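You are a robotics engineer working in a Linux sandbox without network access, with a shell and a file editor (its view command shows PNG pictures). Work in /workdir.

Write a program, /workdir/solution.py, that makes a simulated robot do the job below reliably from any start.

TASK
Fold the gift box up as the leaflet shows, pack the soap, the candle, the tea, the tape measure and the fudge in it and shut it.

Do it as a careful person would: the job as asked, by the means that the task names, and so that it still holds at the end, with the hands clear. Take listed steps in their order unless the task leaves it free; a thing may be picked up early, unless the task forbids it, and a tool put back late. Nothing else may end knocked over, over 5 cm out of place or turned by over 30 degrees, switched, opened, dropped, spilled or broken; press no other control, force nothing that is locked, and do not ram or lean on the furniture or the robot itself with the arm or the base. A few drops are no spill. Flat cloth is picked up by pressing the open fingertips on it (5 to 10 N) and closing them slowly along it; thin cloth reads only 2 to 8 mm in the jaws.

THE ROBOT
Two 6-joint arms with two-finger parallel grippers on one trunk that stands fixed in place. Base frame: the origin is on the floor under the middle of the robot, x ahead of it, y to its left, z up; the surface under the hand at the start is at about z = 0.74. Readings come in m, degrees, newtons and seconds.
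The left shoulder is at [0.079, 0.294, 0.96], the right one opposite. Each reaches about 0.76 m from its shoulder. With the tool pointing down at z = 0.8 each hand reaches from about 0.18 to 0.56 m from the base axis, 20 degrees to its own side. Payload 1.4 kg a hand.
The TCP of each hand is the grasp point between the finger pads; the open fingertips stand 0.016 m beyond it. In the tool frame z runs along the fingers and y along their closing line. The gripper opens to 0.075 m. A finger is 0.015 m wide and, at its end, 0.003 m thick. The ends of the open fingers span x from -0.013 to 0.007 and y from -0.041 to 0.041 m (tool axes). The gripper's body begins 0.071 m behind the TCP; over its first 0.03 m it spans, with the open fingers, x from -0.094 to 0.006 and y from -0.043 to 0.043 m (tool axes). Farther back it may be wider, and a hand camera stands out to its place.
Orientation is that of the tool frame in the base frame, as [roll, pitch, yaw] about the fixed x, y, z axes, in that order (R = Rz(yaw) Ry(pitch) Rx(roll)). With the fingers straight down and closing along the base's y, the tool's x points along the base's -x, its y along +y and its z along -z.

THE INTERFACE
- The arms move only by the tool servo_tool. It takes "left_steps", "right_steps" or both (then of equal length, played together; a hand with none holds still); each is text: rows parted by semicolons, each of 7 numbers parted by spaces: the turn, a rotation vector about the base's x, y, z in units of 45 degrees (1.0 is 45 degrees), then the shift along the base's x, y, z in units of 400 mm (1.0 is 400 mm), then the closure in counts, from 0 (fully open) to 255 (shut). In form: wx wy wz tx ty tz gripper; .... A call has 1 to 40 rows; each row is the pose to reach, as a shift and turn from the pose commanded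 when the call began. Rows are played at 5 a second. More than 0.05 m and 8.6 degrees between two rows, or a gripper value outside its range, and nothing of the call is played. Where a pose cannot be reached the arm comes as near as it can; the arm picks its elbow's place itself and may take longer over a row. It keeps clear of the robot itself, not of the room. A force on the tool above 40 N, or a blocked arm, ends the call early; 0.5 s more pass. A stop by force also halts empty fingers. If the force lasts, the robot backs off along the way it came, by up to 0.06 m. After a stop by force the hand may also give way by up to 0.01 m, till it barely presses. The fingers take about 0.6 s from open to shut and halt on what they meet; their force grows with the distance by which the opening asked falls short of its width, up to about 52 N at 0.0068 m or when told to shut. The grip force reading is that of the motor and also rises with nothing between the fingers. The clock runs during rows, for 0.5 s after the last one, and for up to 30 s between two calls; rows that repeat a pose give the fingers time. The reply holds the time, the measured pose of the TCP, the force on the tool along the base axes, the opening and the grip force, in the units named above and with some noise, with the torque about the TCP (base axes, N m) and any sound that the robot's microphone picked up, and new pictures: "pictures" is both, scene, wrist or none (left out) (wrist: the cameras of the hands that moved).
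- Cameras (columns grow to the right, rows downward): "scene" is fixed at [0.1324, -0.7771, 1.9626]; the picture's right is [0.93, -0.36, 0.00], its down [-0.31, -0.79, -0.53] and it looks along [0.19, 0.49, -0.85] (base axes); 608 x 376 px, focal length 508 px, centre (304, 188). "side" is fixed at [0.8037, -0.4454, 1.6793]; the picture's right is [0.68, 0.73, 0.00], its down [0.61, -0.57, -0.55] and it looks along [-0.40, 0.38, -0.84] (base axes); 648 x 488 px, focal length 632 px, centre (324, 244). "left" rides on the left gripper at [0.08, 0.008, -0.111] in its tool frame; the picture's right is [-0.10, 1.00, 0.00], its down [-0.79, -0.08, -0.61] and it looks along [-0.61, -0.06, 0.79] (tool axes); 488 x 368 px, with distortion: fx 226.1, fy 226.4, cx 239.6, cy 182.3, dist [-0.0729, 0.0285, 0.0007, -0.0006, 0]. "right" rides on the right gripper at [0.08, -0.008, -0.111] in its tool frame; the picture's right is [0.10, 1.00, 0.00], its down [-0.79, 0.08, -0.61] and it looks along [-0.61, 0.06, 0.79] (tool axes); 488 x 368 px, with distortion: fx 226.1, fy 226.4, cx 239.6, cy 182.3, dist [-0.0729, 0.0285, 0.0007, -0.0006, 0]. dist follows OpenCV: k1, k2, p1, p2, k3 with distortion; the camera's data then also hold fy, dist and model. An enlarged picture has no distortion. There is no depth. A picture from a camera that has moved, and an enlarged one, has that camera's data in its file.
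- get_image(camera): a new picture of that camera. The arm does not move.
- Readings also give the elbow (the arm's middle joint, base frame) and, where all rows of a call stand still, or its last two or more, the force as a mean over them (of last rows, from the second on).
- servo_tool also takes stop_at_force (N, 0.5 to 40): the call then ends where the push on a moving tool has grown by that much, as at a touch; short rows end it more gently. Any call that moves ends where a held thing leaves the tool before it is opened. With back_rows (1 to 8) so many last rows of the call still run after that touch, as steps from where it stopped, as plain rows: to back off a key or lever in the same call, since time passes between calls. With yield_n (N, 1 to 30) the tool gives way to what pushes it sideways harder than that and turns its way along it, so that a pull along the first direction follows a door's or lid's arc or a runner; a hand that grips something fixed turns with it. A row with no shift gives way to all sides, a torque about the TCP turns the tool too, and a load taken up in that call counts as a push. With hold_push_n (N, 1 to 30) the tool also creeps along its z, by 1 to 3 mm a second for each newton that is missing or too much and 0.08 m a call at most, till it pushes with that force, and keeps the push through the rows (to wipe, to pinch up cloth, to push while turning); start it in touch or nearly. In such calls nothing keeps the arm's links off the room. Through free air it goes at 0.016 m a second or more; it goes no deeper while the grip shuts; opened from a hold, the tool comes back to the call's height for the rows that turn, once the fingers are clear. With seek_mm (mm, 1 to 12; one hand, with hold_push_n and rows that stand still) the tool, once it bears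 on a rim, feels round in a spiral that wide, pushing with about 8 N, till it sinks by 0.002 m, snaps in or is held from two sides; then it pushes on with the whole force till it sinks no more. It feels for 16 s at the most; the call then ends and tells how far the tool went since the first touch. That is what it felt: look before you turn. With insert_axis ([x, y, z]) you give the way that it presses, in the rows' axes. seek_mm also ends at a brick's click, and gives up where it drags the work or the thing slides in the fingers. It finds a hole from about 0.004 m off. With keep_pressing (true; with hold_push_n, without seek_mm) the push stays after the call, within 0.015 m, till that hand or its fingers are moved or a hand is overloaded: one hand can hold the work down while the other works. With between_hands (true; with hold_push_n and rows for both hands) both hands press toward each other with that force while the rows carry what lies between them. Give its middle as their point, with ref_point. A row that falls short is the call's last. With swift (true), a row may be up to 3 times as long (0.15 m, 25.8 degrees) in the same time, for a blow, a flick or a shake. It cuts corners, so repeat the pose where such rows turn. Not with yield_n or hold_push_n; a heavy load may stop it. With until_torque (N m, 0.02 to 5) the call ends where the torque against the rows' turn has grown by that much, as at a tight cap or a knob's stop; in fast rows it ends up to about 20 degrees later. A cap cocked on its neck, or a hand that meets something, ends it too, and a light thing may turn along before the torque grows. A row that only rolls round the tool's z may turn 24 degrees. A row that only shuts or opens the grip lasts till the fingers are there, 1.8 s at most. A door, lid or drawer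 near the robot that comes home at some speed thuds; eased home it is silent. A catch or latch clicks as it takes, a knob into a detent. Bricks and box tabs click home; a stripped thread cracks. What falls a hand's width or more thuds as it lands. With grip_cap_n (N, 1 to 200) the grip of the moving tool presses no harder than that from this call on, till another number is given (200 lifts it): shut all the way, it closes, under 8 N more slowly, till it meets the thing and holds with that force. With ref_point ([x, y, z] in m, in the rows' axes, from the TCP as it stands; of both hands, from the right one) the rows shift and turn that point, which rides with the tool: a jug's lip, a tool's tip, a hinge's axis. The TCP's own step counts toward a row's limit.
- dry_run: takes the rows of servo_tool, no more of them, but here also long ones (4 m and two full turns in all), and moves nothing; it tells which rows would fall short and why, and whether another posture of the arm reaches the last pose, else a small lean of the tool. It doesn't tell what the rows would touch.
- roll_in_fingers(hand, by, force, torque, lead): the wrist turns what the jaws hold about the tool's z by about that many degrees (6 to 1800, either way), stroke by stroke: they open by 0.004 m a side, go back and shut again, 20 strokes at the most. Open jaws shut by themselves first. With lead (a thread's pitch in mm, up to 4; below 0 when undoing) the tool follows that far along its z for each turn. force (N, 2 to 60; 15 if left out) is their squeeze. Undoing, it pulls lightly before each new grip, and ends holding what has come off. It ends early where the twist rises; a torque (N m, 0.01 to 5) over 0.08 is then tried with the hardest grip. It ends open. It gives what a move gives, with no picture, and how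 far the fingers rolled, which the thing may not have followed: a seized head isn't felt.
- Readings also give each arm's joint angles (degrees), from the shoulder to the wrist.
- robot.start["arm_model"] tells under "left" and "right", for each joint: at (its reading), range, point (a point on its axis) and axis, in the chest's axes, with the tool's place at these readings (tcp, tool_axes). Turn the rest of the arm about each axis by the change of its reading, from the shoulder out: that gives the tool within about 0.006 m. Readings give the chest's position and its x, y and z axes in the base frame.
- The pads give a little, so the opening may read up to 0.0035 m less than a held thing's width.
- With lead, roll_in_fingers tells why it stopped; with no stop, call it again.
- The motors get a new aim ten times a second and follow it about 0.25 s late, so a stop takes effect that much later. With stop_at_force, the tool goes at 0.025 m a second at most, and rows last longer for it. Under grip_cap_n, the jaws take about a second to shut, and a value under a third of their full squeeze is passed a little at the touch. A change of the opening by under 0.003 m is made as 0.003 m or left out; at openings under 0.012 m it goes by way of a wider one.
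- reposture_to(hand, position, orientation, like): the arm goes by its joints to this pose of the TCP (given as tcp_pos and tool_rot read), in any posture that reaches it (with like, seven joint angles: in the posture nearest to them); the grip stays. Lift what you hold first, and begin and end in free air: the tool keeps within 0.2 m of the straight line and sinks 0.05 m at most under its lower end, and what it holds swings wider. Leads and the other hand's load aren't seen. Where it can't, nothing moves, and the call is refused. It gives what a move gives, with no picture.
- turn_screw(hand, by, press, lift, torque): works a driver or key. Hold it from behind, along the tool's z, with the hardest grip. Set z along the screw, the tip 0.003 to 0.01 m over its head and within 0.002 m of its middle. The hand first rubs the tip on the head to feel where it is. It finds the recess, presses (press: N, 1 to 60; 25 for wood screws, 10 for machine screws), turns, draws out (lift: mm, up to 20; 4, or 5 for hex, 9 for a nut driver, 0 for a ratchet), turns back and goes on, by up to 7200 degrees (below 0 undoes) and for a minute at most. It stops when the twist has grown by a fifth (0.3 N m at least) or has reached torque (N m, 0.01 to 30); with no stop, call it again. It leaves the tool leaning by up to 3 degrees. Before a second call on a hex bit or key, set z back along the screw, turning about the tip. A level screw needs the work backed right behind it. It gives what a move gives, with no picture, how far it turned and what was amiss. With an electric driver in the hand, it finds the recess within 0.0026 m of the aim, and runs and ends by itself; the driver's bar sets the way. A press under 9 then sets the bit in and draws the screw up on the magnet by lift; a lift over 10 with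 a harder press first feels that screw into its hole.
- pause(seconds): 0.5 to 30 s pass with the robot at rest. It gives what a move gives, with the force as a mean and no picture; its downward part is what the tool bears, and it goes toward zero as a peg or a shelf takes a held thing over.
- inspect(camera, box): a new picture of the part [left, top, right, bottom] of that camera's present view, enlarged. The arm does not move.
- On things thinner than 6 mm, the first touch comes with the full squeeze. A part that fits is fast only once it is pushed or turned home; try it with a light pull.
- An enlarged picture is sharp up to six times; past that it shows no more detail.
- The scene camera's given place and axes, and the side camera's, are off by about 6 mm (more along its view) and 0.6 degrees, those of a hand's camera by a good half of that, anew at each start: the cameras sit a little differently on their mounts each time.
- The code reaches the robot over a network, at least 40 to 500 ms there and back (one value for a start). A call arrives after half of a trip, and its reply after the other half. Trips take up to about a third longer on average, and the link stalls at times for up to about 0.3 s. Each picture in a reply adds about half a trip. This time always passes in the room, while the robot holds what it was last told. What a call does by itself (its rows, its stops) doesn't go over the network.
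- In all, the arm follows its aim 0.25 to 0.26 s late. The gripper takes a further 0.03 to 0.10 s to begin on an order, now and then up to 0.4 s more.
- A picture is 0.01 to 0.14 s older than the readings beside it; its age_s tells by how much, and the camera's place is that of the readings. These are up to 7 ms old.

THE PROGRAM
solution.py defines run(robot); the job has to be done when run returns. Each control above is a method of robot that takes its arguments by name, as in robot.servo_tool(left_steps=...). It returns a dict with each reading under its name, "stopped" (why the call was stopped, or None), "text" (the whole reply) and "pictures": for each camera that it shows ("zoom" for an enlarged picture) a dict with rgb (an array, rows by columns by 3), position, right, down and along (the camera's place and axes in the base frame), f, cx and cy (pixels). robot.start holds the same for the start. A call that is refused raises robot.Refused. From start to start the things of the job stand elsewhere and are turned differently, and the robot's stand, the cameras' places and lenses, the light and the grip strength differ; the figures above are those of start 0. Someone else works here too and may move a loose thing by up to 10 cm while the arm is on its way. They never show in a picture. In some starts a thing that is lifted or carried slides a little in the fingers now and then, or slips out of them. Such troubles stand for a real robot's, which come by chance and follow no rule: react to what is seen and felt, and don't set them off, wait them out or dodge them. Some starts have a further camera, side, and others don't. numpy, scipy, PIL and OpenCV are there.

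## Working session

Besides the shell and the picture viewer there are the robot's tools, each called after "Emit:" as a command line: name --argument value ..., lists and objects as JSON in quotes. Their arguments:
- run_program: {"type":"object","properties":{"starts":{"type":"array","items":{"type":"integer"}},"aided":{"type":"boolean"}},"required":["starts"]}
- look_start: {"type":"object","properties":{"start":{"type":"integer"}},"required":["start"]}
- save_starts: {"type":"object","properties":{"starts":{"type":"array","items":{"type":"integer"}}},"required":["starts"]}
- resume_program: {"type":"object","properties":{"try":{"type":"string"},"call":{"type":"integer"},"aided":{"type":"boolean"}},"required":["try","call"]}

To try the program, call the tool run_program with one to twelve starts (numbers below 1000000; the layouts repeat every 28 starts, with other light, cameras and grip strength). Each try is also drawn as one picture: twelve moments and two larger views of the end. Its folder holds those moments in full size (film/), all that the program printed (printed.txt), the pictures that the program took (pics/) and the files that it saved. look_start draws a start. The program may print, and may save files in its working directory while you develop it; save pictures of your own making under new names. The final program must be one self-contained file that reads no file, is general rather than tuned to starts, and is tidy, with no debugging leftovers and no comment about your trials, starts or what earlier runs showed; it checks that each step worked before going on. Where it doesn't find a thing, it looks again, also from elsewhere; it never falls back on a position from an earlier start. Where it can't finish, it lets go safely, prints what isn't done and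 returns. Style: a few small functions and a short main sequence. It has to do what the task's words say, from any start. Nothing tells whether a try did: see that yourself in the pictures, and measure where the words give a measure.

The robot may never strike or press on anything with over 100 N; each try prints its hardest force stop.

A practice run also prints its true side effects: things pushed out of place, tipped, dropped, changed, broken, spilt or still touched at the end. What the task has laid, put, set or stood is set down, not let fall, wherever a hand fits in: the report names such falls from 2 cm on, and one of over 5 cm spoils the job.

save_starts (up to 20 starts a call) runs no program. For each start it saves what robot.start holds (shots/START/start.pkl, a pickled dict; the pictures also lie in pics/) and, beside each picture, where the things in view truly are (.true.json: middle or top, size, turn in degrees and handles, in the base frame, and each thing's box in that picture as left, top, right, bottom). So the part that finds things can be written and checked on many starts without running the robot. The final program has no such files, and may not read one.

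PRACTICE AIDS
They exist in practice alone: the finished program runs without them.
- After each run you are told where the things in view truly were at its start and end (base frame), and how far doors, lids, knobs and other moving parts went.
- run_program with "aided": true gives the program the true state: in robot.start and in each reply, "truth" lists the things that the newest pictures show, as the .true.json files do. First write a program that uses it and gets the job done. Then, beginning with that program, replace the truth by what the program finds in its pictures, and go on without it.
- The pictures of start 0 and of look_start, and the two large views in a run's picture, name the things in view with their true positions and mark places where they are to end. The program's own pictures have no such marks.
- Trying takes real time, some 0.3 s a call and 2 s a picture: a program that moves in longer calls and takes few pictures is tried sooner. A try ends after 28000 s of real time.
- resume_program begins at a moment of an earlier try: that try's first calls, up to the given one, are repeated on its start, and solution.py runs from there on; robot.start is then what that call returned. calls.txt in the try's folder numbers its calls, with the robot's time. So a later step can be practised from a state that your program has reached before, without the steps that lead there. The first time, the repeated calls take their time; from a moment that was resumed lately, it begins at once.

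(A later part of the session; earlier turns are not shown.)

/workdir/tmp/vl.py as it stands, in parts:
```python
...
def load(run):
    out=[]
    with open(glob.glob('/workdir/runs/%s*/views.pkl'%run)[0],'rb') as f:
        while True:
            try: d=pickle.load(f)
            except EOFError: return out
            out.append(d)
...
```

```bash
cd /workdir; cat dev/tray.py dev/pack.py
```

```text
# ---------------------------------------------------------------- ears and front wall: one hand works, one holds the box down


WALL = -.088
BEND.update(RFE=150, LFE=150, RBE=162, LBE=162)
STANDS.update(RFE=80, LFE=80, RBE=87, LBE=87)


def pins(hand, places):
    def way(x, y):
        poses = lambda B: upright(hand, apply(B, [(x, y, CARD), (x, y, .07)]), None, 4, 14)
        return Way(hand, poses, .06, abs(x) * 40, [(x, y, 0)], [14])
    return [way(x, y) for x, y in places]


def pin(job, ways, work, poses, force):
    """Hold the box down with open fingertips, as far from the working hand as need be."""
    q = job.arms[work].solve(poses)

    def worth(way):
        T = way.poses(job.box)[0]
        gap = min(between_arms(job, {work: q, way.hand: job.arms[way.hand].solve(T)}).min(),
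                  clear_of_box(T, way.width, apply(poses, hand_points(.05)).reshape(-1, 3)), clear_of_box(poses, .05, apply(T, hand_points(way.width))))
        return min(way.score(job, job.box[None])[0], 12) - 400 * max(0, .05 - gap) - 30 * norm(T[:2, 3] - poses[0, :2, 3]), gap
    way = max(ways, key=worth)
    T, above = way.poses(job.box)
    note(job, 'pin at %s: %s' % (way.rests, np.round(worth(way), 3)))
    travel(job, way.hand, above, way.width)
    job.move(way.hand, shift(z=.01) @ T, step=.02)
    job.press(way.hand, T, down(force))


def ear_hold(job, name, flip, angles):
    """Poses that hold an ear by its faces from above, its side wall upright."""
    side = PANELS[name][0]
    E = np.array([folded({**job.angles, side: 90, name: angle})[name] for angle in angles])
    return planar(*apply(E, (0, .044, 0))[:, :2].T, np.degrees(np.arctan2(flip * E[:, 1, 1], flip * E[:, 0, 1]))) @ shift(z=.025) @ DOWN


def ear_steps(job, name):
    hand = job.front if name[1] == 'F' else OTHER[job.front]
    ways = []
    for flip in (1, -1):
        T = ear_hold(job, name, flip, (job.angles[name], 50, 100, BEND[name], 90))
        ways.append(Way(hand, np.r_[T, shift(z=.045) @ T[[0, -1]]], .03, flip=flip))
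    places = itertools.product((-.03, 0, .03), (.06, .116, .17, .21) if name[1] == 'F' else (-.045,) if job.angles['FW'] > 10 else (-.06, -.116, -.17))
    return [ways, pins(OTHER[hand], places)]


def turn_ear(job, name, way):
    hand = way.hand
    T = ear_hold(job, name, way.flip, np.r_[np.arange(job.angles[name], BEND[name], 6), [BEND[name]] * 10, np.linspace(BEND[name], 96, 10)])
    T = job.box @ T
    if not job.arms[OTHER[hand]].push.any():
        rest(job, hand)
        pin(job, ear_steps(job, name)[1], hand, T, 14)
    top = apply(job.box @ folded(job.angles)[name], (0, .044, 0))
    top = 2 * top - apply(job.box @ folded({**job.angles, PANELS[name][0]: 90})[name], (0, .044, 0))
    over = pose((*top[:2], .025), T[0, :3, :3])
    travel(job, hand, shift(z=.05) @ over, .065)
    job.move(hand, over, step=.015)
    job.play(hand, [(between(over, T[0], t), .065 * (1 - t), FREE) for t in (.2, .4, .6, .8, 1, 1, 1, 1, 1, 1)], grip_cap_n=20)
    note(job, 'holds ' + name)
    job.play(hand, [(P, 0, FREE) for P in T[:-10]]); note(job, 'top')
    job.play(hand, [(P, 0, FREE) for P in T[-10:]])
    job.angles[name] = 88
    back_off(job, hand, .035)


def fold_ear(job, name, then=None):
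    for _ in range(4):
        if job.angles[name] > STANDS[name]:
            return
        way = arrange(job, lambda: ear_steps(job, name), ear_steps(job, then) if then else [])[0]
        with attempt(job, way.hand):
            turn_ear(job, name, way)
    raise Trouble('the ear %s does not stay in' % name)


def fold_ears(job):
    for first, second in (('RFE', 'LFE'), ('RBE', 'LBE')):
        fold_ear(job, first, second)
        fold_ear(job, second)
        for hand in SIDE:
            rest(job, hand)


class Front(Straddle):
    """The hand across the front wall, which rises together with the inner wall as one long flap."""

    REACH = WIDTH['FW'] + WIDTH['WT'] + WIDTH['IW']

    def __init__(self, job, flip, slant):
        super().__init__(job, 'FW', 0, flip, slant)
        self.wall, self.fold = (job.angles['FW'], min(tilt(job, 'IW'), 130)) if job.angles['FW'] > 30 else (48, 10)

    def by_outer(self, B, outer, lean, opening, force=(0, 0, 0)):
        return self.jaws(B, outer - opening * unit(lean), lean, opening, (outer, force))

    def lifting(self, B):
        """The outer finger slips under the flap's edge and carries it up."""
        rows = [self.by_outer(B, vec(0, self.REACH + .014, z), -35, .05) for z in (.06, .04, .025, .012, .006, .002)]
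        rows += [self.by_outer(B, vec(0, self.REACH + y, 0), -35, .05, (0, -2, -3)) for y in np.arange(.014, -.009, -.0025)]
        for angle in np.arange(2, 89, 3.5):
            radius, lean, opening, thrust = (np.interp(angle, (0, 40, 88), v) for v in ((.096, .086, .084), (-35, -30, -15), (.05, .04, .03), (4, 2, 0)))
            rows.append(self.by_outer(B, radius * unit(angle), lean, opening, 3 * min(1, angle / 12) * unit(angle + 90) - thrust * unit(angle)))
        return rows + rows[-1:] * 2 + [self.by_outer(B, radius * unit(angle), -15, .03) for radius, angle in ((.09, 70), (.1, 55), (.12, 50), (.14, 50))]

    def wiping(self, B, wall, fold, press, inward):
        """The inner finger wipes the inner wall down, while the outer one backs the front wall."""
        out, along = unit(wall - 90), np.interp(fold, (110, 150), (.037, .043))
        inner = WIDTH['FW'] * unit(wall) + WIDTH['WT'] * unit(wall + fold / 2) + along * unit(wall + fold) + CARD / 2 * unit(wall + fold - 90)
        inner = inner + vec(0, np.interp(fold, (70, 110), (.003, 0)), 0)
        lean = np.interp(fold, (90, 150), (-20, -5))
        opening = .055 if fold < 75 or wall < 78 else (np.interp(fold, (75, 105), (.012, CARD / 2)) - inner @ out) / (unit(lean) @ out)
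        wipe = press * (unit(wall + 90 + fold) + np.interp(fold, (110, 125), (0, .6)) * unit(wall + fold))
        return self.jaws(B, inner, lean, opening, (inner, wipe), (inner + opening * unit(lean), -inward * out))

    def rolling(self, B):
        """Midway the front wall has to lean out, or it stands between the sides and these keep the ears too high."""
        keys = [(90, 22, 8, 0), (90, 44, 8, 0), (90, 65, 8, 0), (84, 80, 8, -2), (80, 95, 8, -2), (80, 110, 8, 0),
                (80, 125, 8, 3), (82, 140, 8, 6), (85, 150, 8, 9), (87, 160, 7, 10)]
        keys = [key for key in keys if key[1] > self.fold]
        if self.fold < 85:
            keys = [(wall, self.fold, press, 0) for wall, press in zip(np.linspace(self.wall - 18, 90, 4), (0, 0, 2, 3))] + keys
            rows = [self.wiping(B, *keys[0])]
        else:
            rows = [self.by_outer(B, .032 * unit(wall) + CARD / 2 * unit(wall - 90), -30, WIDE, force * unit(wall + 90))
                    for wall, force in np.linspace((self.wall - 15, 0), (80, 7), 10)]
            keys = keys[:1] + keys
        rows = [(shift(z=z) @ rows[0][0], *rows[0][1:]) for z in (.06, .04, .02)] + rows
        return rows + [self.wiping(B, *key) for a, b in zip(keys, keys[1:]) for key in np.linspace(a, b, 5)[1:]]

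    def seating(self, B, downward):
        T, _, push = self.by_outer(B, vec(0, CARD / 2, .009), 0, .011, (0, -4, -downward))
        return [(T, 0, push)] * 6


def front_steps(job):
    ways = []
    for flip, slant in itertools.product((1, -1), (-15, 0, 15)):
        front = Front(job, flip, slant)
        rows = front.rolling(np.eye(4))[::-1] + front.lifting(np.eye(4)) * (job.angles['FW'] <= 30)
        keys = [row[0] for row in rows[::6]]
        ways.append(Way(job.front, np.array(keys), .05, abs(slant) * .2, [(0, -.085, 0), (0, -.21, 0)], [8], front=front))
    holds = []
    for yaw, slant in itertools.product((0, 90, 180, 270), (-15, 0, 15)):
        T = shift(0, .035, CARD) @ spin('y', slant) @ spin('x', -26) @ spin('z', yaw) @ DOWN
        holds.append(Way(OTHER[job.front], np.array([T, shift(z=.07) @ T]), 0, abs(slant) * .1, [(0, .035, 0)], [18]))
    return [ways, holds]


def roll_front(job, way):
    hand, other = way.hand, job.arms[OTHER[way.hand]]
    lifting, rolling = way.front.lifting(job.box), way.front.rolling(job.box)
    rest(job, hand)
    pin(job, front_steps(job)[1], hand, np.array([row[0] for row in lifting + rolling]), 18)
    pinned = (other.goal, other.width, other.push)
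    if job.angles['FW'] <= 30:
        travel(job, hand, lifting[0][0], lifting[0][1], height=.06)
        job.play(hand, lifting)
    travel(job, hand, rolling[0][0], rolling[0][1], height=.08)
    job.play(hand, rolling[:-24], grip_cap_n=14)
    parts = [(rolling[k:][:4] + [rolling[k + 3]], 14) for k in range(-24, 0, 4)]
    for rows, cap in parts + [(way.front.seating(job.box, downward), cap) for downward, cap in ((0, 30), (0, 200), (10, 200), (10, 20))]:
        with contextlib.suppress(Slipped):
            job.play_together({hand: rows, other.hand: [pinned] * len(rows)}, grip_cap_n=cap)
        note(job, 'rolling')
    back_off(job, hand, .03)
    back_off(job, other.hand)


def wall_presses(job):
    ways = []
    for hand, yaw, slant in itertools.product(SIDE, (90, 270), (-10, 0, 10)):
        T = shift(0, WALL + .001, .052) @ spin('y', slant) @ spin('z', yaw) @ DOWN
        ways.append(Way(hand, np.array([T, shift(z=.03) @ T]), 0, abs(slant) * .2, [(0, WALL, 0)], [22]))
    return ways


def seat_front(job, way):
    T, above = way.poses(job.box)
    rest(job, OTHER[way.hand])
    travel(job, way.hand, above, 0, height=.08)
    job.move(way.hand, shift(z=.012) @ T, step=.01)
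    job.settle(way.hand)
    job.press(way.hand, T, down(26)); note(job, 'seated')
    back_off(job, way.hand)


def lock_front(job):
    for _ in range(2):
        if job.angles['FW'] <= 30:
            fold_up(job, 'IW')
        way = arrange(job, lambda: front_steps(job))[0]
        with attempt(job, way.hand):
            roll_front(job, way)
        if tilt(job, 'IW') > 155:
            way, = arrange(job, lambda: [wall_presses(job)])
            with attempt(job, way.hand):
                seat_front(job, way)
        if tilt(job, 'IW') > 172:
            return
    raise Trouble('the inner wall does not click in')


# ---------------------------------------------------------------- moving the things

LOW_HOLD = .008


def grips(name, slants, skews=(0,), shifts=(0,)):
    """Fingertip poses in a thing's frame, across its narrow side, and how much each is worth less."""
    turn, slant, skew, back = (a.ravel() for a in np.meshgrid(np.arange(0, 360, THINGS[name].alike), slants, skews, shifts))
    G = spin('z', turn) @ shift(-back, 0, LOW_HOLD + abs(slant) * 1e-4) @ spin('z', skew) @ spin('y', -slant) @ DOWN
    return G, abs(slant) * .1 + abs(skew) * .2 + back * 200


def free_of_others(job, name, T, width):
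    """Whether the fingers, open so wide, miss the other things."""
    P = apply(T, [(x, y * (width / 2 + .004), 0) for x in (-.015, .006) for y in (1, -1)])
    free = np.ones(T.shape[:-2], bool)
    for other, place in job.things.items():
        if other != name:
            free &= (abs(apply(inv(place), P)[..., :2]) > np.array([THINGS[other].length, THINGS[other].width]) / 2 + .002).any(-1).all(-1)
    return free


def picking(job, name, hand, G):
    T = job.things[name] @ G
    return np.minimum(ease(job, hand, T, WIDE), ease(job, hand, T @ shift(z=-.05), WIDE)) - 10 * ~free_of_others(job, name, T, .07)


def plan_carry(job, name, places, worth, G, cost):
    """The best hand, grip and place to take a thing to, with its score."""
    found = []
    for hand in SIDE:
        pick = picking(job, name, hand, G)
        for k in np.flatnonzero(pick > 1):
            put = np.minimum(ease(job, hand, places @ G[k], .06), ease(job, hand, shift(z=.06) @ places @ G[k], .06))
            score = np.where(put > 3, np.minimum(np.minimum(put, pick[k]), 12) - cost[k] + worth, -99)
            found.append((score.max(), hand, G[k], places[score.argmax()]))
    return max(found, key=lambda f: f[0], default=(-99, None, None, None))


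def pick_up(job, name, hand, G):
    T = job.things[name] @ G
    job.move(hand, T @ shift(z=-.045), step=.02, width=WIDE)
    job.move(hand, T, step=.01, hold=1)
    job.grip(hand, 0, 7, grip_cap_n=THINGS[name].squeeze)
    note(job, 'picked ' + name)
    return job.opening(hand) > THINGS[name].width - .008


def parking(job, name):
    """Places at the table's ends, and what each is worth."""
    x, y, turn = (a.ravel() for a in np.meshgrid(job.edge + np.arange(.065, .34, .015), [.5, .53, .56], np.arange(-60, 300, 30)))
    y = y * np.sign(job.things[name][1, 3])
    P = planar(x, y, turn)
    free = off_leaflet(job, P[:, :3, 3]) > .1
    for other, place in job.things.items():
        if other != name and abs(place[1, 3]) > .4:
            free &= norm(P[:, :2, 3] - place[:2, 3]) > .095
    way = np.degrees(np.arctan2(abs(y) - .3, x - .06)) * np.sign(y)
    return P[free], (40 * (abs(y) - .53) - 30 * (x - job.edge) - .05 * abs(wrap(turn - way, 180)))[free]


def park(job, name):
    score, hand, G, place = plan_carry(job, name, *parking(job, name), *grips(name, (-10, 0, 10, 20, 30, 40, 48), (-25, 0, 25), (0, .012)))
    if score < -50:
        raise Trouble('the %s is out of reach' % name)
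    rest(job, OTHER[hand])
    travel(job, hand, job.things[name] @ G @ shift(z=-.08), WIDE)
    if pick_up(job, name, hand, G):
        job.move(hand, shift(z=.03) @ job.arms[hand].goal, step=.015)
        travel(job, hand, shift(z=.03) @ place @ G, height=.04)
        job.move(hand, shift(z=-.001) @ place @ G, step=.008, hold=1)
        job.things[name] = place
    job.grip(hand, WIDE, 3, grip_cap_n=200)
    job.move(hand, job.arms[hand].goal @ shift(z=-.06), step=.02)
    look_at_box(job, hand)


def clear_table(job):
    for _ in range(10):
        near = [name for name, T in job.things.items() if abs(T[1, 3]) < .485]
        if not near:
            return
        park(job, max(near, key=lambda name: abs(job.things[name][1, 3])))


def outline(name, T):
    thing = THINGS[name]
    if thing.alike == 15:
        return T[:3, 3] + apply(spin('z', np.arange(0, 360, 45)), (thing.width / 2, 0, 0))
    return apply(T, [(x * thing.length / 2, y * thing.width / 2, 0) for x, y in ((1, 1), (-1, 1), (-1, -1), (1, -1))])


def packed(job, name):
    """Whether a thing lies in the box, clear of where the lid's wings and flap go."""
    P = outline(name, inv(job.box) @ job.things[name])
    return (abs(P[:, 0]) < .0775).all() and (abs(P[:, 1] - .005) < .083).all()


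def placings(job, name):
    """The ways to put a thing in its slot, held so that it can also be picked up."""
    x, y, turn, lean = THINGS[name].slot
    slot = shift(x, y, CARD) @ spin('z', turn) @ shift(z=.001 * (lean != 0) + LOW_HOLD) @ spin('x', lean) @ shift(z=-LOW_HOLD)
    ways = []
    for hand, slant in itertools.product(SIDE, (-8, 0, 8, 16, 24)):
        G, cost = grips(name, [slant])
        pick = picking(job, name, hand, G)
        for flip in (0, 180) * int(pick.max() > 3):
            T = slot @ spin('z', flip) @ G[0]
            ways.append(Way(hand, np.array([T, shift(z=.07) @ T]), .06, cost[0] + max(0, 10 - pick.max()), grip=G[pick.argmax()]))
    return ways


def pack(job, name):
    way, = arrange(job, lambda: [placings(job, name)])
    hand, thing = way.hand, THINGS[name]
    rest(job, OTHER[hand])
    travel(job, hand, job.things[name] @ way.grip @ shift(z=-.08), WIDE)
    look_at_box(job, hand)
    if pick_up(job, name, hand, way.grip):
        along = (inv(job.arms[hand].goal) @ job.arms[hand].tip())[0, 3]
        T = way.poses(job.box)[0] @ shift(x=along)
        job.move(hand, shift(z=.03) @ job.arms[hand].goal, shift(z=.07) @ job.arms[hand].goal, step=.015)
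        travel(job, hand, shift(z=.07) @ T, height=.075)
        job.move(hand, shift(z=.026) @ T, step=.012)
        job.settle(hand); note(job, 'above')
        job.move(hand, T, step=.006, hold=1); note(job, 'down')
    job.grip(hand, thing.width + .006, 4, grip_cap_n=200)
    job.move(hand, job.arms[hand].goal @ shift(z=-.025), shift(z=.07) @ job.arms[hand].goal, step=.012)
    rest(job, hand)
    look_at_box(job, hand)
    T = inv(job.box) @ job.things[name]; log('placed', name, I_(T[:2, 3] * 1000), '%.0f' % heading(T), 'slot', thing.slot, packed(job, name))


def pack_all(job):
    for name in THINGS:
        pack(job, name)
```

```bash
cd /workdir; cat dev/lid.py dev/job.py dev/dbg.py dev/aid.py tmp/e.py mk.py show.sh tmp/vl.py dev/fake.py
```

```text
# ---------------------------------------------------------------- shutting the lid


def swung(job, angle):
    """The panels' frames with the lid swung up so far from the table, 180 being shut."""
    back = np.interp(angle, (0, 40, 95, 130, 180), (0, 27, 62, 84, 90))
    return folded({**job.angles, 'BW': back, 'LID': angle - back})


def wall_holds(job):
    ways = []
    for yaw, slant in itertools.product((0, 180), (-24, -12, 0, 12, 24)):
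        T = shift(0, WALL, .027) @ spin('y', slant) @ spin('z', yaw) @ DOWN
        ways.append(Way(job.front, np.array([T, shift(z=.055) @ T]), .04, abs(slant) * .1, [(0, WALL, 0)], [8]))
    return ways


def flap_hold(job, angle, yaw, slant):
    return swung(job, angle)['LF'] @ shift(y=.017) @ spin('x', 90) @ spin('z', yaw) @ spin('y', slant)


def flap_lifts(job):
    ways = []
    for yaw, slant, top in itertools.product((0, 180), (-30, -15, 0, 15), (63, 54, 45)):
        T = np.array([flap_hold(job, angle, yaw, slant) for angle in (0, top / 2, top)])
        ways.append(Way(OTHER[job.front], np.r_[T, T[:2] @ shift(z=-.05)], .04, abs(slant) * .1 + (63 - top) * .3, grip=(yaw, slant), top=top))
    return ways


def behind_lid(job, B, angle, yaw, slant):
    """The shut fingers on the lid's outside. They slide toward its crease as it comes over, which keeps the box from tipping."""
    L = B @ swung(job, angle)['LID']
    along, lean = np.interp(angle, (0, 115, 165), (.148, .15, .125)), np.interp(angle, (30, 90, 160), (42, 30, 15))
    tip = apply(L, (0, along, -CARD / 2 - .003 * np.cos(np.radians(min(90, angle / 2)))))
    R = (B @ spin('x', -lean) @ spin('y', slant) @ spin('z', yaw) @ DOWN)[:3, :3]
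    return pose(tip, R), 0, np.r_[CREASE / along * np.clip(angle / 150, 0, 1) * L[:3, 2], 0, 0, 0]


def lid_sweeps(job):
    ways = []
    for yaw, slant in itertools.product((0, 90, 180, 270), (-30, -15, 0, 15, 30)):
        T = np.array([behind_lid(job, np.eye(4), angle, yaw, slant)[0] for angle in (180, 6, 45, 90, 135)])
        ways.append(Way(OTHER[job.front], np.r_[T, T[:2] @ shift(z=-.06)], 0, abs(slant) * .05, forces=[12], grip=(yaw, slant)))
    return ways


def hold_wall(job, way):
    T, above = way.poses(job.box)
    travel(job, way.hand, above, way.width)
    job.move(way.hand, T, step=.012)
    job.grip(way.hand, 0, 5, grip_cap_n=40)
    job.play(way.hand, [(T, 0, down(force)) for force in (2, 4, 6, 6)])
    note(job, 'holds wall')


def lift_lid(job, way):
    T = np.array([job.box @ flap_hold(job, angle, *way.grip) for angle in np.arange(0, way.top + 1, 3)])
    travel(job, way.hand, T[0] @ shift(z=-.055), .04)
    job.move(way.hand, T[0], step=.012)
    job.grip(way.hand, 0, 5, grip_cap_n=20)
    job.play(way.hand, [(P, 0, FREE) for P in T] + [(T[-1], 0, FREE)] * 3, pictures='both'); note(job, 'lifted'); fixed_view(job, at=(0, .1, .08), w=130)
    job.play(way.hand, [(P, 0, FREE) for P in T[:int(.35 * len(T)):-2]])
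    back_off(job, way.hand, .05, .055)


def sweep_lid(job, way, holder):
    hand = way.hand
    rows = {angle: behind_lid(job, job.box, angle, *way.grip) for angle in range(6, 181, 3)}
    T = rows[6][0]
    travel(job, hand, job.box @ shift(0, .07, .08) @ inv(job.box) @ T, 0, height=.07)
    job.move(hand, job.box @ shift(0, .06, 0) @ inv(job.box) @ T, T, step=.02)
    for a, b in ((6, 60), (60, 90), (90, 118)):
        job.play(hand, [row for angle, row in rows.items() if a <= angle < b], pictures='both'); note(job, 'swept %d' % b); fixed_view(job, at=(0, .05, .08), w=130)
    arm = job.arms[holder]
    job.play(holder, [(arm.goal, 0, FREE)] * 2 + [(arm.goal, .03, FREE)] * 3, grip_cap_n=200)
    job.move(holder, shift(z=.035) @ arm.goal, job.box @ shift(0, -.08, .05) @ inv(job.box) @ arm.goal, step=.015)
    for a, b in ((118, 140), (140, 160), (160, 170), (170, 181)):
        job.play(hand, [row for angle, row in rows.items() if a <= angle < b], pictures='both'); note(job, 'swept %d' % b); fixed_view(job, at=(0, 0, .06), w=110)
    for f in (6, 12, 20):
        job.play(hand, [(rows[180][0], 0, down(f))] * 4, pictures='both'); note(job, 'pressed %d' % f)
    fixed_view(job, at=(0, 0, .04), w=100)
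    job.play(hand, job.line(hand, shift(z=.01) @ rows[180][0], step=.002, hold=2), pictures='both'); note(job, 'eased')
    job.play(hand, job.line(hand, shift(z=.06) @ rows[180][0], step=.01, hold=2), pictures='both'); note(job, 'up')
    fixed_view(job, at=(0, 0, .04), w=100)


def shut_lid(job):
    hold, lift, sweep = arrange(job, lambda: [wall_holds(job), flap_lifts(job), lid_sweeps(job)])
    log('lift', lift.grip, lift.top, 'sweep', sweep.grip)
    hold_wall(job, hold)
    lift_lid(job, lift)
    look_at_box(job, lift.hand)
    sweep_lid(job, sweep, hold.hand)


class Job(Rig):
    """The robot, and what it knows of the table and all that is on it."""

    def __init__(self, robot):
        super().__init__(robot)
        self.sight, self.gains = Sight(robot.start), {}
        self.angles = dict.fromkeys(PANELS, 0.)
        self.things = {}


import pickle, base64, time
np.set_printoptions(precision=4, suppress=True, linewidth=170)
_LOG = open('out.txt', 'w')
_N = [0]
def log(*a):
    print(*a, file=_LOG, flush=True)
def box_pose(truth):
    b = [t for t in truth if t['name'] == 'gift box']
    return planar(*b[0]['centre'][:2], b[0]['yaw']) if b else None
def short(n):
    return ''.join(w[0] for w in n.split()).upper() if n not in ('lid',) else 'LID'
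def true_angles(r):
    return {short(t['name'][9:]): round(t['now'], 1) for t in r.get('truth', []) if 'now' in t}
def cal8(g):
    x = np.array([0.01322, 0.00102, -0.00486, 0.0014, -0.02191, 0.00088, -0.01167, 0.00363, 0.00643, 0.0281, 0.00969, -0.00982, -0.00143, -0.00138, -0.01006, -0.0001, 0.00406, 0.00419, -0.01617, 0.00846, 0.00167, 0.05641, 0.02362, 0.02681, -0.0016, -0.00121, 0.00245, -0.00284, 0.00526, 0.0042])
    for h, k in (('left', 6), ('right', 18)):
        a = g.arms[h]
        a.stand = pose((0, 0, .22)) @ twist(x[:6]) @ pose((0, 0, -.96)); a.offset = x[k:k + 6]; a.goal = a.tip()
I_ = lambda v: ','.join('%.0f' % x for x in v)
_A = {}
def changed(g):
    new = {k: v for k, v in true_angles(g.now).items() if abs(v - _A.get(k, 0)) > .7}
    _A.update(new)
    return ' '.join('%s=%.1f' % kv for kv in sorted(new.items()))
def note(g, tag=''):
    B = g.box; t = box_pose(g.now.get('truth', []))
    b = '' if t is None else 'box ' + I_(np.r_[(inv(B) @ t)[:2, 3] * 1000, heading(inv(B) @ t)])
    log('[%d %.0fs]' % (_N[0], g.now['time_s']), tag, changed(g), '|', b,
        *['| %s %s d %s F %s w %.1f f %.0f' % (h[0], I_((inv(B) @ a.tip())[:3, 3] * 1000), I_(B[:3, :3].T @ (a.tip() - a.goal)[:3, 3] * 1000), I_(B[:3, :3].T @ g.now[h + '_wrist_force']),
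          g.now[h + '_grip_width'] * 1000, g.now[h + '_grasp_force']) for h, a in g.arms.items() if a.goal[2, 3] < .11])
_SH = []
def closeup(g, h, w=60, c=(240, 160)):
    z = g.robot.inspect(camera=h, box=[c[0] - w, c[1] - w * 3 // 4, c[0] + w, c[1] + w * 3 // 4])
    add_shot(z['pictures']['zoom']['rgb'][::-1, ::-1])
def fixed_view(g, cam='side', at=(0, 0, .02), w=70):
    p = g.robot.start['pictures'].get(cam) or g.robot.get_image(camera=cam)['pictures'][cam]
    X = np.array([p['right'], p['down'], p['along']]) @ (apply(g.box, at) + (0, 0, .74) - p['position'])
    c = (p['cx'] + p['f'] * X[0] / X[2], p['cy'] + p['f'] * X[1] / X[2])
    z = g.robot.inspect(camera=cam, box=[int(v) for v in (c[0] - w, c[1] - w * 3 // 4, c[0] + w, c[1] + w * 3 // 4)])
    add_shot(z['pictures']['zoom']['rgb']); return z
def add_shot(im, n=4):
    im = cv2.resize(np.ascontiguousarray(im), (400, 300), interpolation=cv2.INTER_AREA)
    im = (255 * (im / 255.) ** .7).astype(np.uint8).copy()
    cv2.putText(im, str(len(_SH)), (4, 16), 0, .6, (255, 255, 0), 2)
    _SH.append(im); S = _SH + [0 * im] * (-len(_SH) % n)
    cv2.imwrite('sheet.png', np.vstack([np.hstack(S[i:i + n]) for i in range(0, len(S), n)])[..., ::-1])
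class Counted:
    def __init__(self, robot):
        self.robot, self.start, self.Refused = robot, robot.start, robot.Refused
    def __getattr__(self, name):
        def call(**k):
            _N[0] += 1
            r = self.last = getattr(self.robot, name)(**k)
            for l in r.get('text', '').split('\n'):
                if not l.startswith(('time_s', 'left_', 'right_', 'chest', 'left joints', 'right joints', 'truth', 'stops so far')) and l.strip() and name in ('servo_tool', 'pause'): log('  NOTE', _N[0], l[:200])
            return r
        return call
def checkpoint(g, name, say=1):
    d = {k: v for k, v in g.__dict__.items() if k not in ('robot', 'now', 'arms', 'pics', 'sight', 'scene')}
    d['_sight'] = g.sight.__dict__; d['_scene'] = {k: getattr(g.scene, k) for k in ('camera', 'q', 'given', 'lens', 'dist', 'size')} if hasattr(g, 'scene') else None
    pickle.dump((_N[0], d, {h: a.__dict__ for h, a in g.arms.items()}), open('cp_%s.pkl' % name, 'wb'))
    if say: log('CHECKPOINT', name, _N[0])
def restore(g, blob):
    _N[0], d, arms = pickle.loads(base64.b64decode(blob))
    g.sight.__dict__.update(d.pop('_sight')); g.scene = View.__new__(View); g.scene.__dict__.update(d.pop('_scene')); g.__dict__.update(d)
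    for h, a in arms.items(): g.arms[h].__dict__.update(a if 'way' in a else dict(a, way=np.sign(a['lead']), lead=np.sign(a['lead'])))
def stages(robot, steps):
    r = Counted(robot)
    if RESUME and 'left_joint angles' not in r.start: r.start = r.pause(seconds=.5); extra = 1
    else: extra = 0
    g = Job(r)
    if RESUME:
        restore(g, RESUME[1]); _N[0] += extra; steps = steps[[n for n, _ in steps].index(RESUME[0]) + 1:]
    try:
        for name, step in steps:
            step(g); checkpoint(g, name)
    except Trouble as e:
        log('TROUBLE', e); note(g)
_V = []
def keep_view(job, view, shot):
    r = job.robot.last
    d = dict(n=_N[0], camera=view.camera, shot={k: v for k, v in shot.items() if k != 'rgb'}, png=cv2.imencode('.png', shot['rgb'])[1], gains=job.gains[view.camera], q=view.q, truth=r.get('truth'),
             x=job.sight.x.copy(), P=job.sight.P.copy(), angles=dict(job.angles), box=getattr(job, 'box', None), mounts=job.sight.mounts,
             read={h: joints(h, job.now) for h in SIDE}, rawq={h: a.q for h, a in job.arms.items()}, way={h: a.way for h, a in job.arms.items()}, time=job.now['time_s'])
    with open('views.pkl', 'ab') as f: pickle.dump(d, f)


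def use_truth(job, r):
    B = box_pose(r.get('truth', []))
    if B is not None: job.box = B
    job.angles.update(true_angles(r))
    for t in r.get('truth', []):
        if t['name'] in THINGS: job.things[t['name']] = planar(*t['centre'][:2], t['yaw'])
def look_at_box(job, hand):
    r = job.robot.servo_tool(**{hand + '_steps': '0 0 0 0 0 0 %d' % round(255 * (1 - job.arms[hand].width / .075))}, pictures='scene')
    job.take(r); note(job, 'look'); use_truth(job, r); checkpoint(job, str(_N[0]), 0)
def aided_start(job):
    cal8(job); use_truth(job, job.robot.start)
    job.edge, job.half_table, job.leaflet, job.leaflet_half = .255, .6, planar(.68, -.12, -95), .22
    job.square = 180 if abs(heading(job.box)) > 90 else 0
    job.front = 'left' if job.square else 'right'
def peek(job, hand, tag):
    r = job.robot.get_image(camera=hand)
    log('   ', tag, ' '.join('%s=%.0f' % kv for kv in sorted(true_angles(r).items()) if abs(kv[1]) > 1))


def true_things(job):
    t = job.robot.start['truth']; t2 = job.robot.get_image(camera='scene')['truth']
    D = job.box @ inv(box_pose(t2))
    return {x['name']: D @ planar(*x['centre'][:2], x['yaw']) for x in t + t2 if x['name'] in THINGS}


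def hover(job):
    job.things = true_things(job)
    for name in THINGS:
        G, cost = grips(name, (-10, 0, 10, 20, 30, 40, 48), (-25, 0, 25), (0, .012))
        sc = {hand: np.minimum(picking(job, name, hand, G), 12) - cost for hand in SIDE}
        hand = max(sc, key=lambda h: sc[h].max())
        if sc[hand].max() < -5: log('cannot reach', name); continue
        rest(job, OTHER[hand])
        travel(job, hand, job.things[name] @ G[sc[hand].argmax()] @ shift(z=-.08), WIDE)
        picture(job, hand); log('hover', name, _N[0])


def touch(job):
    for hand in SIDE:
        rest(job, OTHER[hand])
        P = apply(job.box, press_points(job)); T = upright(hand, P, most=35)
        e = np.minimum(ease(job, hand, T, 0, 10), ease(job, hand, shift(z=.06) @ T, 0)) - 99 * (P[:, 0] < job.edge + .03)
        ok = np.flatnonzero(e > 5)
        if not len(ok): continue
        r = norm(P[ok, :2] - SHOULDER[hand][:2])
        for k in (ok[r.argmin()], ok[r.argmax()]):
            travel(job, hand, shift(z=.07) @ T[k], 0)
            job.move(hand, shift(z=.012) @ T[k], step=.015); job.settle(hand)
            job.press(hand, T[k], down(10))
            a = job.arms[hand]; log('touch', hand, 'r %.2f' % norm(P[k, :2] - SHOULDER[hand][:2]), 'tip z %.1f' % (a.tip()[2, 3] * 1000), job.force(hand))
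            picture(job, hand)
            back_off(job, hand)


def run(robot):
    stages(robot, [('survey', lambda j: (survey(j), log('time', j.now['time_s'], 'edge', j.edge, j.ends))), ('hover', hover), ('touch', touch)])
import sys, glob, base64, pickle
parts = open('/workdir/parts.txt').read().split()
src = ''.join(open('/workdir/' + p).read() for p in parts)
res = None
if len(sys.argv) > 2:
    f = glob.glob('/workdir/runs/%s*/cp_%s.pkl' % (sys.argv[1], sys.argv[2]))[0]
    b = open(f, 'rb').read(); res = (sys.argv[-1], base64.b64encode(b).decode())
    print('resume', f.split('/')[3], 'call', pickle.loads(b)[0])
open('/workdir/solution.py', 'w').write(src + '\nRESUME = %r\n' % (res,))
#!/bin/bash
d=$(ls -d /workdir/runs/*${1}* | tail -1); sed 's/array//g; s/ w 0.0 f 4.//g' $d/out.txt | cut -c1-${2:-170}; tail -5 $d/printed.txt; echo $d
import sys, pickle, time, glob
_src = ''.join(open('/workdir/' + p).read() for p in open('/workdir/parts.txt').read().split() if p != 'tmp/e.py').replace("open('out.txt', 'w')", "sys.stdout")
exec(compile(_src, 'solution', 'exec'))
def load(run):
    out=[]
    with open(glob.glob('/workdir/runs/%s*/views.pkl'%run)[0],'rb') as f:
        while True:
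            try: d=pickle.load(f)
            except EOFError: return out
            out.append(d)
def mkview(d): return View(d['camera'],dict(d['shot'],rgb=cv2.imdecode(d['png'],1)),d['gains'],d['q'])
def mksight(d):
    S=Sight.__new__(Sight); S.x,S.P,S.mounts=d['x'].copy(),d['P'].copy(),d['mounts']; return S
def draw(sight, view, x=None, k=2, size=(780,588)):
    x=view.x if x is None else x
    im=cv2.resize(np.clip(255*(view.rgb*(1.2,1,.73)/220).clip(0,1)**.8,0,255).astype(np.uint8),None,fx=k,fy=k,interpolation=cv2.INTER_CUBIC)
    m,_=sight.in_view(view,x); uv=sight.edges(view,x,m)[0]
    fits,bad=getattr(view,'fits',()),getattr(view,'belied',())
    for i,p in zip(m,uv): cv2.circle(im,tuple(int(round(v)) for v in ((p+.5)*k-.5)*8),12,(0,255,0) if i in fits else (255,0,0) if i in bad else (255,255,0),-1,cv2.LINE_AA,3)
    return cv2.resize(im,size,interpolation=cv2.INTER_AREA)
def sheet(ims,n=2,name='m'):
    ims=ims+[0*ims[0]]*(-len(ims)%n); cv2.imwrite('/workdir/tmp/%s.png'%name,np.vstack([np.hstack(ims[i:i+n]) for i in range(0,len(ims),n)])[...,::-1])
"""Kinematic stand-in for dry checks: python3 dev/fake.py START"""
import sys, pickle, json, glob, os, runpy, numpy as np
sys.path.insert(0, '/workdir/dev')
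from kin import *
class Fake:
    class Refused(Exception): pass
    def __init__(self, n):
        self.start = pickle.load(open('/workdir/shots/%d/start.pkl' % n, 'rb'))
        tr = {t['name']: t for f in glob.glob('/workdir/shots/%d/pics/*.true.json' % n) for t in json.load(open(f))['things']}
        self.now = dict(self.start); self.start['truth'] = list(tr.values())
        self.T = {h: fk(h, joints(h, self.start)) for h in SIDE}; self.calls = 0
    def servo_tool(self, **k):
        self.calls += 1
        r = dict(self.now, stopped=None, text='')
        for h in SIDE:
            if h + '_steps' in k:
                rows = np.array([x.split() for x in k[h + '_steps'].split(';')], float)
                for x in rows:
                    T = pose(self.T[h][:3, 3] + .4 * x[3:6], Rotation.from_rotvec(x[:3] * np.pi / 4).as_matrix() @ self.T[h][:3, :3])
                    if leeway(ik(h, T)) < .01: print('call', self.calls, h, 'leeway', round(leeway(ik(h, T)), 1), T[:3, 3].round(3), np.degrees(ik(h, T)).round())
                self.T[h] = T; q = np.degrees(ik(h, T)); s = SIDE[h]
                r[h + '_joint angles'] = [-s * q[0], q[1], 0, q[2] + 90, q[3] + 90, s * q[4] + 90, s * q[5]]
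                r[h + '_grip_width'] = max(.06 if k.get("grip_cap_n", 99) < 19 else .003, .075 * (1 - rows[-1, 6] / 255)); r['time_s'] += .2 * len(rows) + .8
        self.now = r
        return r
    def inspect(self, **k): return {'pictures': {'zoom': self.start['pictures']['left']}}
    def dry_run(self, **k): return {'text': 'every row is in reach'}
    def get_image(self, camera): return {'pictures': {camera: self.start['pictures'][camera]}, 'truth': self.start['truth']}
    def pause(self, seconds): self.now['time_s'] += seconds; return dict(self.now)
if __name__ == '__main__':
    os.makedirs('/tmp/fk', exist_ok=True); os.chdir('/tmp/fk')
    f = Fake(int(sys.argv[1]))
    runpy.run_path('/workdir/solution.py')['run'](f)
    print('ok', f.calls)
```

```bash
cd /workdir; ls runs | tail -22; ./show.sh 064 135 | grep -v NOTE | grep -E "pressed|look|spot|drag|CHECK|TROUBLE|trying" | head -120; cat runs/067_start2/out.txt | tail -8 | cut -c1-300
```

```text
059_start8
060_start8
061_start8
062_start8
063_start8
064_start8
065_start28
065_start29
065_start30
065_start31
065_start32
065_start33
065_start34
065_start35
066_start12
066_start2
066_start5
066_start8
067_start12
067_start2
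067_start5
067_start8
spot [0.376 0.041] -172 score 12.0 (here 0.6)
drag 11/11 by -40,-45 -40,271
[56 147s] look  | box 9,-5,-1 | l -32,-52,76 d 0,2,3 F -1,0,-1 w 0.0 f 37 | r -36,258,74 d -2,-5,1 F 1,-1,-1
[62 162s] pressed LS inside 12 to 39 lean 29  | box 0,0,-0 | l -110,-61,2 d 2,-1,-0 F -1,1,25 w 74.6 f 0
[67 178s] look  | box 0,0,-0 | l -90,-58,93 d -2,2,5 F 0,-0,-1 w 74.2 f 0
[72 188s] pressed LS inside 12 to 39 lean 29  | box 0,0,-0 | l -110,-62,3 d 2,-2,0 F -1,1,24 w 74.2 f 0
[77 205s] look  | box 2,1,-0 | l -88,-61,91 d 0,-1,3 F 0,-0,-1 w 74.2 f 0
[82 215s] pressed LS inside 12 to 39 lean 29  | box 0,0,-0 | l -110,-61,2 d 2,-1,-0 F 1,1,26 w 74.2 f 0
[87 232s] look  | box 2,1,-0 | l -91,-60,89 d -3,-0,1 F 0,-1,-1 w 74.2 f 0
[92 242s] pressed LS inside 18 to 58 lean 36  | box 0,0,-0 | l -101,-34,3 d 4,-4,-0 F 0,1,25 w 74.2 f 0
[97 258s] look  | box 7,1,1 | l -75,-31,95 d -0,-1,3 F 0,-0,-1 w 74.9 f 0
[102 268s] pressed LS inside 20 to 72 lean 37  | box 0,0,0 | l -101,-2,3 d 3,-2,-0 F 0,1,25 w 74.6 f 0
[107 285s] look LS=30.1 | box 9,2,1 | l -74,4,96 d -2,4,3 F -0,-0,-2 w 74.9 f 0
[112 295s] pressed LS inside 24 to 90 lean 38  | box 0,0,0 | l -96,-3,2 d 4,-3,-1 F -1,2,26 w 74.9 f 0
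[117 308s] look LS=37.2 | box 15,2,1 | l -69,-1,91 d -1,-1,-2 F -0,-1,-1 w 74.9 f 0
[122 318s] pressed LS inside 27 to 125 lean 38  | box 0,0,-0 | l -96,-1,3 d 1,-1,0 F 1,-0,25 w 74.9 f 0
[127 334s] look LS=67.5 | box 2,-0,-0 | l -65,1,94 d -1,1,1 F -0,-1,-2 w 74.9 f 0
[132 344s] pressed LS inside 47 to 148 lean 30  | box 0,0,-0 | l -73,-2,3 d 4,-2,0 F -2,0,25 w 74.9 f 0
[137 359s] look LBE=-2.4 LFE=-2.4 LS=78.9 | box 10,2,1 | l -53,2,93 d -1,2,4 F 0,0,-2 w 74.9 f 0
[142 368s] pressed LS inside 56 to 156 lean 30  | box 0,0,0 | l -63,-5,3 d 5,-5,0 F 0,0,26 w 74.9 f 0
[147 383s] look LBE=-7.7 LFE=-7.6 LS=84.5 | box 11,2,0 | l -41,-6,89 d 2,-6,-0 F 1,-1,-1 w 74.9 f 0
CHECKPOINT LS 147
spot [0.421 0.021] -172 score 12.0 (here -99.0)
drag 11/11 by -40,-45 -40,271
[154 417s] look LS=78.7 | box 13,-1,4 | l -53,-41,76 d -1,2,3 F 1,-0,-1 | r -51,272,73 d -1,-1,0 F 1,-1,-2
[160 431s] pressed RS inside 12 to 39 lean 29  | box 0,0,-0 | l 111,29,2 d -1,-1,-0 F -0,0,25 w 74.9 f 0
[165 448s] look  | box 4,0,-1 | l 87,24,90 d -2,2,2 F 0,0,-1 w 73.9 f 0
[170 458s] pressed RS inside 19 to 54 lean 30  | box 0,0,0 | l 107,-1,2 d 1,-1,-1 F 1,2,26 w 73.9 f 0
[175 469s] look RS=23.9 | box 0,0,0 | l 80,-6,90 d -0,3,1 F 1,0,-1 w 74.9 f 0
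[180 478s] pressed RS inside 22 to 69 lean 30  | box 0,0,0 | l 105,-4,3 d 2,-4,-0 F 1,1,25 w 74.9 f 0
[185 490s] look RS=30.1 | box 0,0,0 | l 79,-8,90 d 1,1,2 F -0,-1,-0 w 74.9 f 0
[190 500s] pressed RS inside 24 to 76 lean 29  | box 0,0,0 | l 105,-8,1 d 4,-8,-2 F 2,1,26 w 74.9 f 0
[195 512s] look RS=32.7 | box 0,0,0 | l 78,-11,91 d 1,-3,3 F -0,1,-0 w 74.9 f 0
[200 521s] pressed RS inside 25 to 82 lean 30  | box 0,0,0 | l 100,-1,2 d 1,-1,-1 F 1,1,26 w 74.9 f 0
[205 533s] look RS=40.3 | box 0,0,0 | l 72,-8,89 d -2,0,0 F -0,0,-2 w 74.6 f 0
[210 543s] pressed RS inside 29 to 117 lean 30  | box 0,0,0 | l 99,-5,3 d 4,-5,0 F 1,1,24 w 74.6 f 0
[215 557s] look RS=59.0 | box 1,-0,0 | l 71,-10,91 d 1,-2,3 F 1,-1,-1 w 74.9 f 0
[220 567s] pressed RS inside 40 to 136 lean 30  | box 0,0,0 | l 84,1,3 d 0,1,0 F 1,2,24 w 74.9 f 0
[225 581s] look RBE=-1.2 RFE=-1.2 RS=71.7 | box 1,-0,0 | l 58,-7,92 d -1,2,3 F 0,-1,0 w 74.9 f 0
[230 591s] pressed RS inside 50 to 156 lean 30  | box 0,0,0 | l 75,-2,2 d 1,-2,-1 F 1,1,28 w 74.9 f 0
[235 606s] look RBE=-3.8 RFE=-3.9 RS=80.8 | box -0,-1,0 | l 50,-7,90 d 1,1,2 F 1,1,-2 w 74.9 f 0
CHECKPOINT RS 235
spot [0.402 0.04 ] 164 score 12.0 (here -99.0)
drag 11/11 by -40,-45 -40,271
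[242 637s] look  | box 1,14,10 | l -42,-39,75 d -0,5,2 F 0,-0,-1 w 0.0 f 38 | r -29,268,78 d -1,-3,4 F 0,0,-0
[253 671s] look RFE=82.8 RS=81.0 | box 0,0,-0 | l 42,-82,72 d -1,1,2 F -1,0,-0 w 35.2 f 0 | r 3,167,3 d 3,-3,-0 F 1,-1,17 w 59.5 f 0
[260 694s] look LFE=81.9 LS=84.7 | box 0,0,-0 | l -43,-84,72 d -0,-0,2 F 0,-0,-2 w 35.5 f 0 | r 3,167,3 d 3,-3,0 F -1,-2,17 w 59.5 f 0
spot [0.36  0.017] -156 score 12.0 (here -99.0)
drag 11/11 by -40,-45 -40,271
[269 728s] look  | box -19,-12,-10 | l -31,-43,76 d 2,4,3 F 1,-0,-1 w 0.0 f 37 | r -52,270,74 d -0,1,1 F 1,1,-1
[280 763s] look RBE=90.2 RS=81.2 | box 0,0,-1 | l -28,-171,3 d 2,-1,0 F -0,-1,18 w 60.2 f 0 | r 42,83,72 d -1,-0,2 F 0,-1,-2 w 35.2 f 0
[287 790s] look LBE=85.9 LS=84.9 | box 0,0,0 | l -25,-172,3 d 2,-2,-0 F -1,-2,18 w 60.2 f 0 | r -44,84,73 d -2,1,3 F 0,0,-1 w 35.2 f 0
[294 810s] look BW=-0.1 FW=0.0 IW=1.0 LBE=90.4 LS=84.9 WT=-0.5 | box 0,0,0 | l -25,-172,3 d 2,-1,-0 F -1,-1,18 w 60.2 f 0 | r -40,85,71
CHECKPOINT ears 297
spot [0.385 0.042] 180 score 12.0 (here 4.9)
drag 11/11 by -40,-45 -40,271
[303 844s] look LS=80.8 | box 2,4,3 | l -42,-40,77 d 4,4,4 F -0,0,-1 | r -29,270,74 d -0,-2,1 F 0,-0,-0
[309 858s] pressed IW inside 12 to 42 lean 30 WT=0.6 | box 0,0,0 | l -2,-166,3 d 6,-0,0 F 1,1,24 w 74.9 f 1
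[314 874s] look LFE=82.0 WT=1.9 | box -3,2,1 | l 1,-142,93 d 1,-0,4 F 0,-1,-0 w 74.6 f 0
[336 938s] look LBE=79.3 LFE=67.2 LS=67.6 | box 1,-8,-1 | l -1,-86,75 d -1,1,5 F -0,-0,-1 w 30.1 f 0 | r 1,35,71 d 1,0,1 F -0,0,-1
[358 996s] look LBE=80.6 RFE=82.0 | box -13,-7,-6 | l -1,-88,72 d -1,0,2 F 1,1,-0 w 30.1 f 0 | r -2,32,76 d -2,-3,6 F -1,-2,-0
TROUBLE the inner wall does not click in
  cal scene 271 2 [  0.5451   0.1115 154.5346] wob [ 0.6 -0.7 -0.4  0.  -0.1  0.1]
time 74.0 edge 0.3420000000000002 [np.float64(-0.6279999999999998), np.float64(0.7439999999999999)]
CHECKPOINT survey 38
hover tape measure 41
hover candle 44
  NOTE 45 left hand out of reach, approached as far as the arm can: row 15 (row 15: the arm can't take that pose from this posture; short by 0.01 m and 1.0 degrees)
TROUBLE a move fell short
[45 94s]   | box -4,2,-1 | l 32,174,76 d 380,-139,-12 F -0,1,-0 w 75.0 f 0
```

```bash
cd /workdir; ls runs/067_start2; sed -n 43,47p runs/067_start2/calls.txt | cut -c1-1500; cat > tmp/t1.py <<'E'
exec(open('/workdir/tmp/vl.py').read())
V=load('067_start2')
d=V[-1]; print(d['n'],{h:np.degrees(q).round() for h,q in d['rawq'].items()})
print([(t['name'],t.get('centre'),t.get('yaw')) for t in d['truth'] if 'centre' in t])
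E
python3 tmp/t1.py
```

```text
calls.txt
cp_survey.pkl
film
film.png
out.txt
pics
printed.txt
solution.py
views.pkl
43 90.6 s servo_tool
44 90.7 s get_image
45 94.4 s servo_tool
44 {'left': array([  -2.,   47.,  -20.,  -27.,    0., -102.]), 'right': array([-60.,  -1.,   5., -36.,  -1.,   0.])}
[('gift box', [0.548, 0.108, 0.741], 154.0), ('soap', [0.561, 0.434, 0.75], -79.0), ('candle', [0.529, 0.333, 0.75], -179.0), ('tea', [0.461, 0.45, 0.75], 66.0), ('tape measure', [0.502, -0.271, 0.749], -123.0), ('fudge', [0.723, -0.326, 0.75], 108.0), ('gift box right front ear', [0.5, 0.262, 0.741], None), ('gift box inner wall', [0.623, 0.262, 0.741], None), ('gift box wall top', [0.611, 0.238, 0.741], None), ('gift box front wall', [0.599, 0.213, 0.741], None), ('gift box right side', [0.448, 0.157, 0.741], None), ('gift box left front ear', [0.699, 0.165, 0.741], None), ('gift box left side', [0.648, 0.059, 0.741], None), ('gift box right back ear', [0.398, 0.053, 0.741], None), ('gift box back wall', [0.497, 0.004, 0.741], None)]
```

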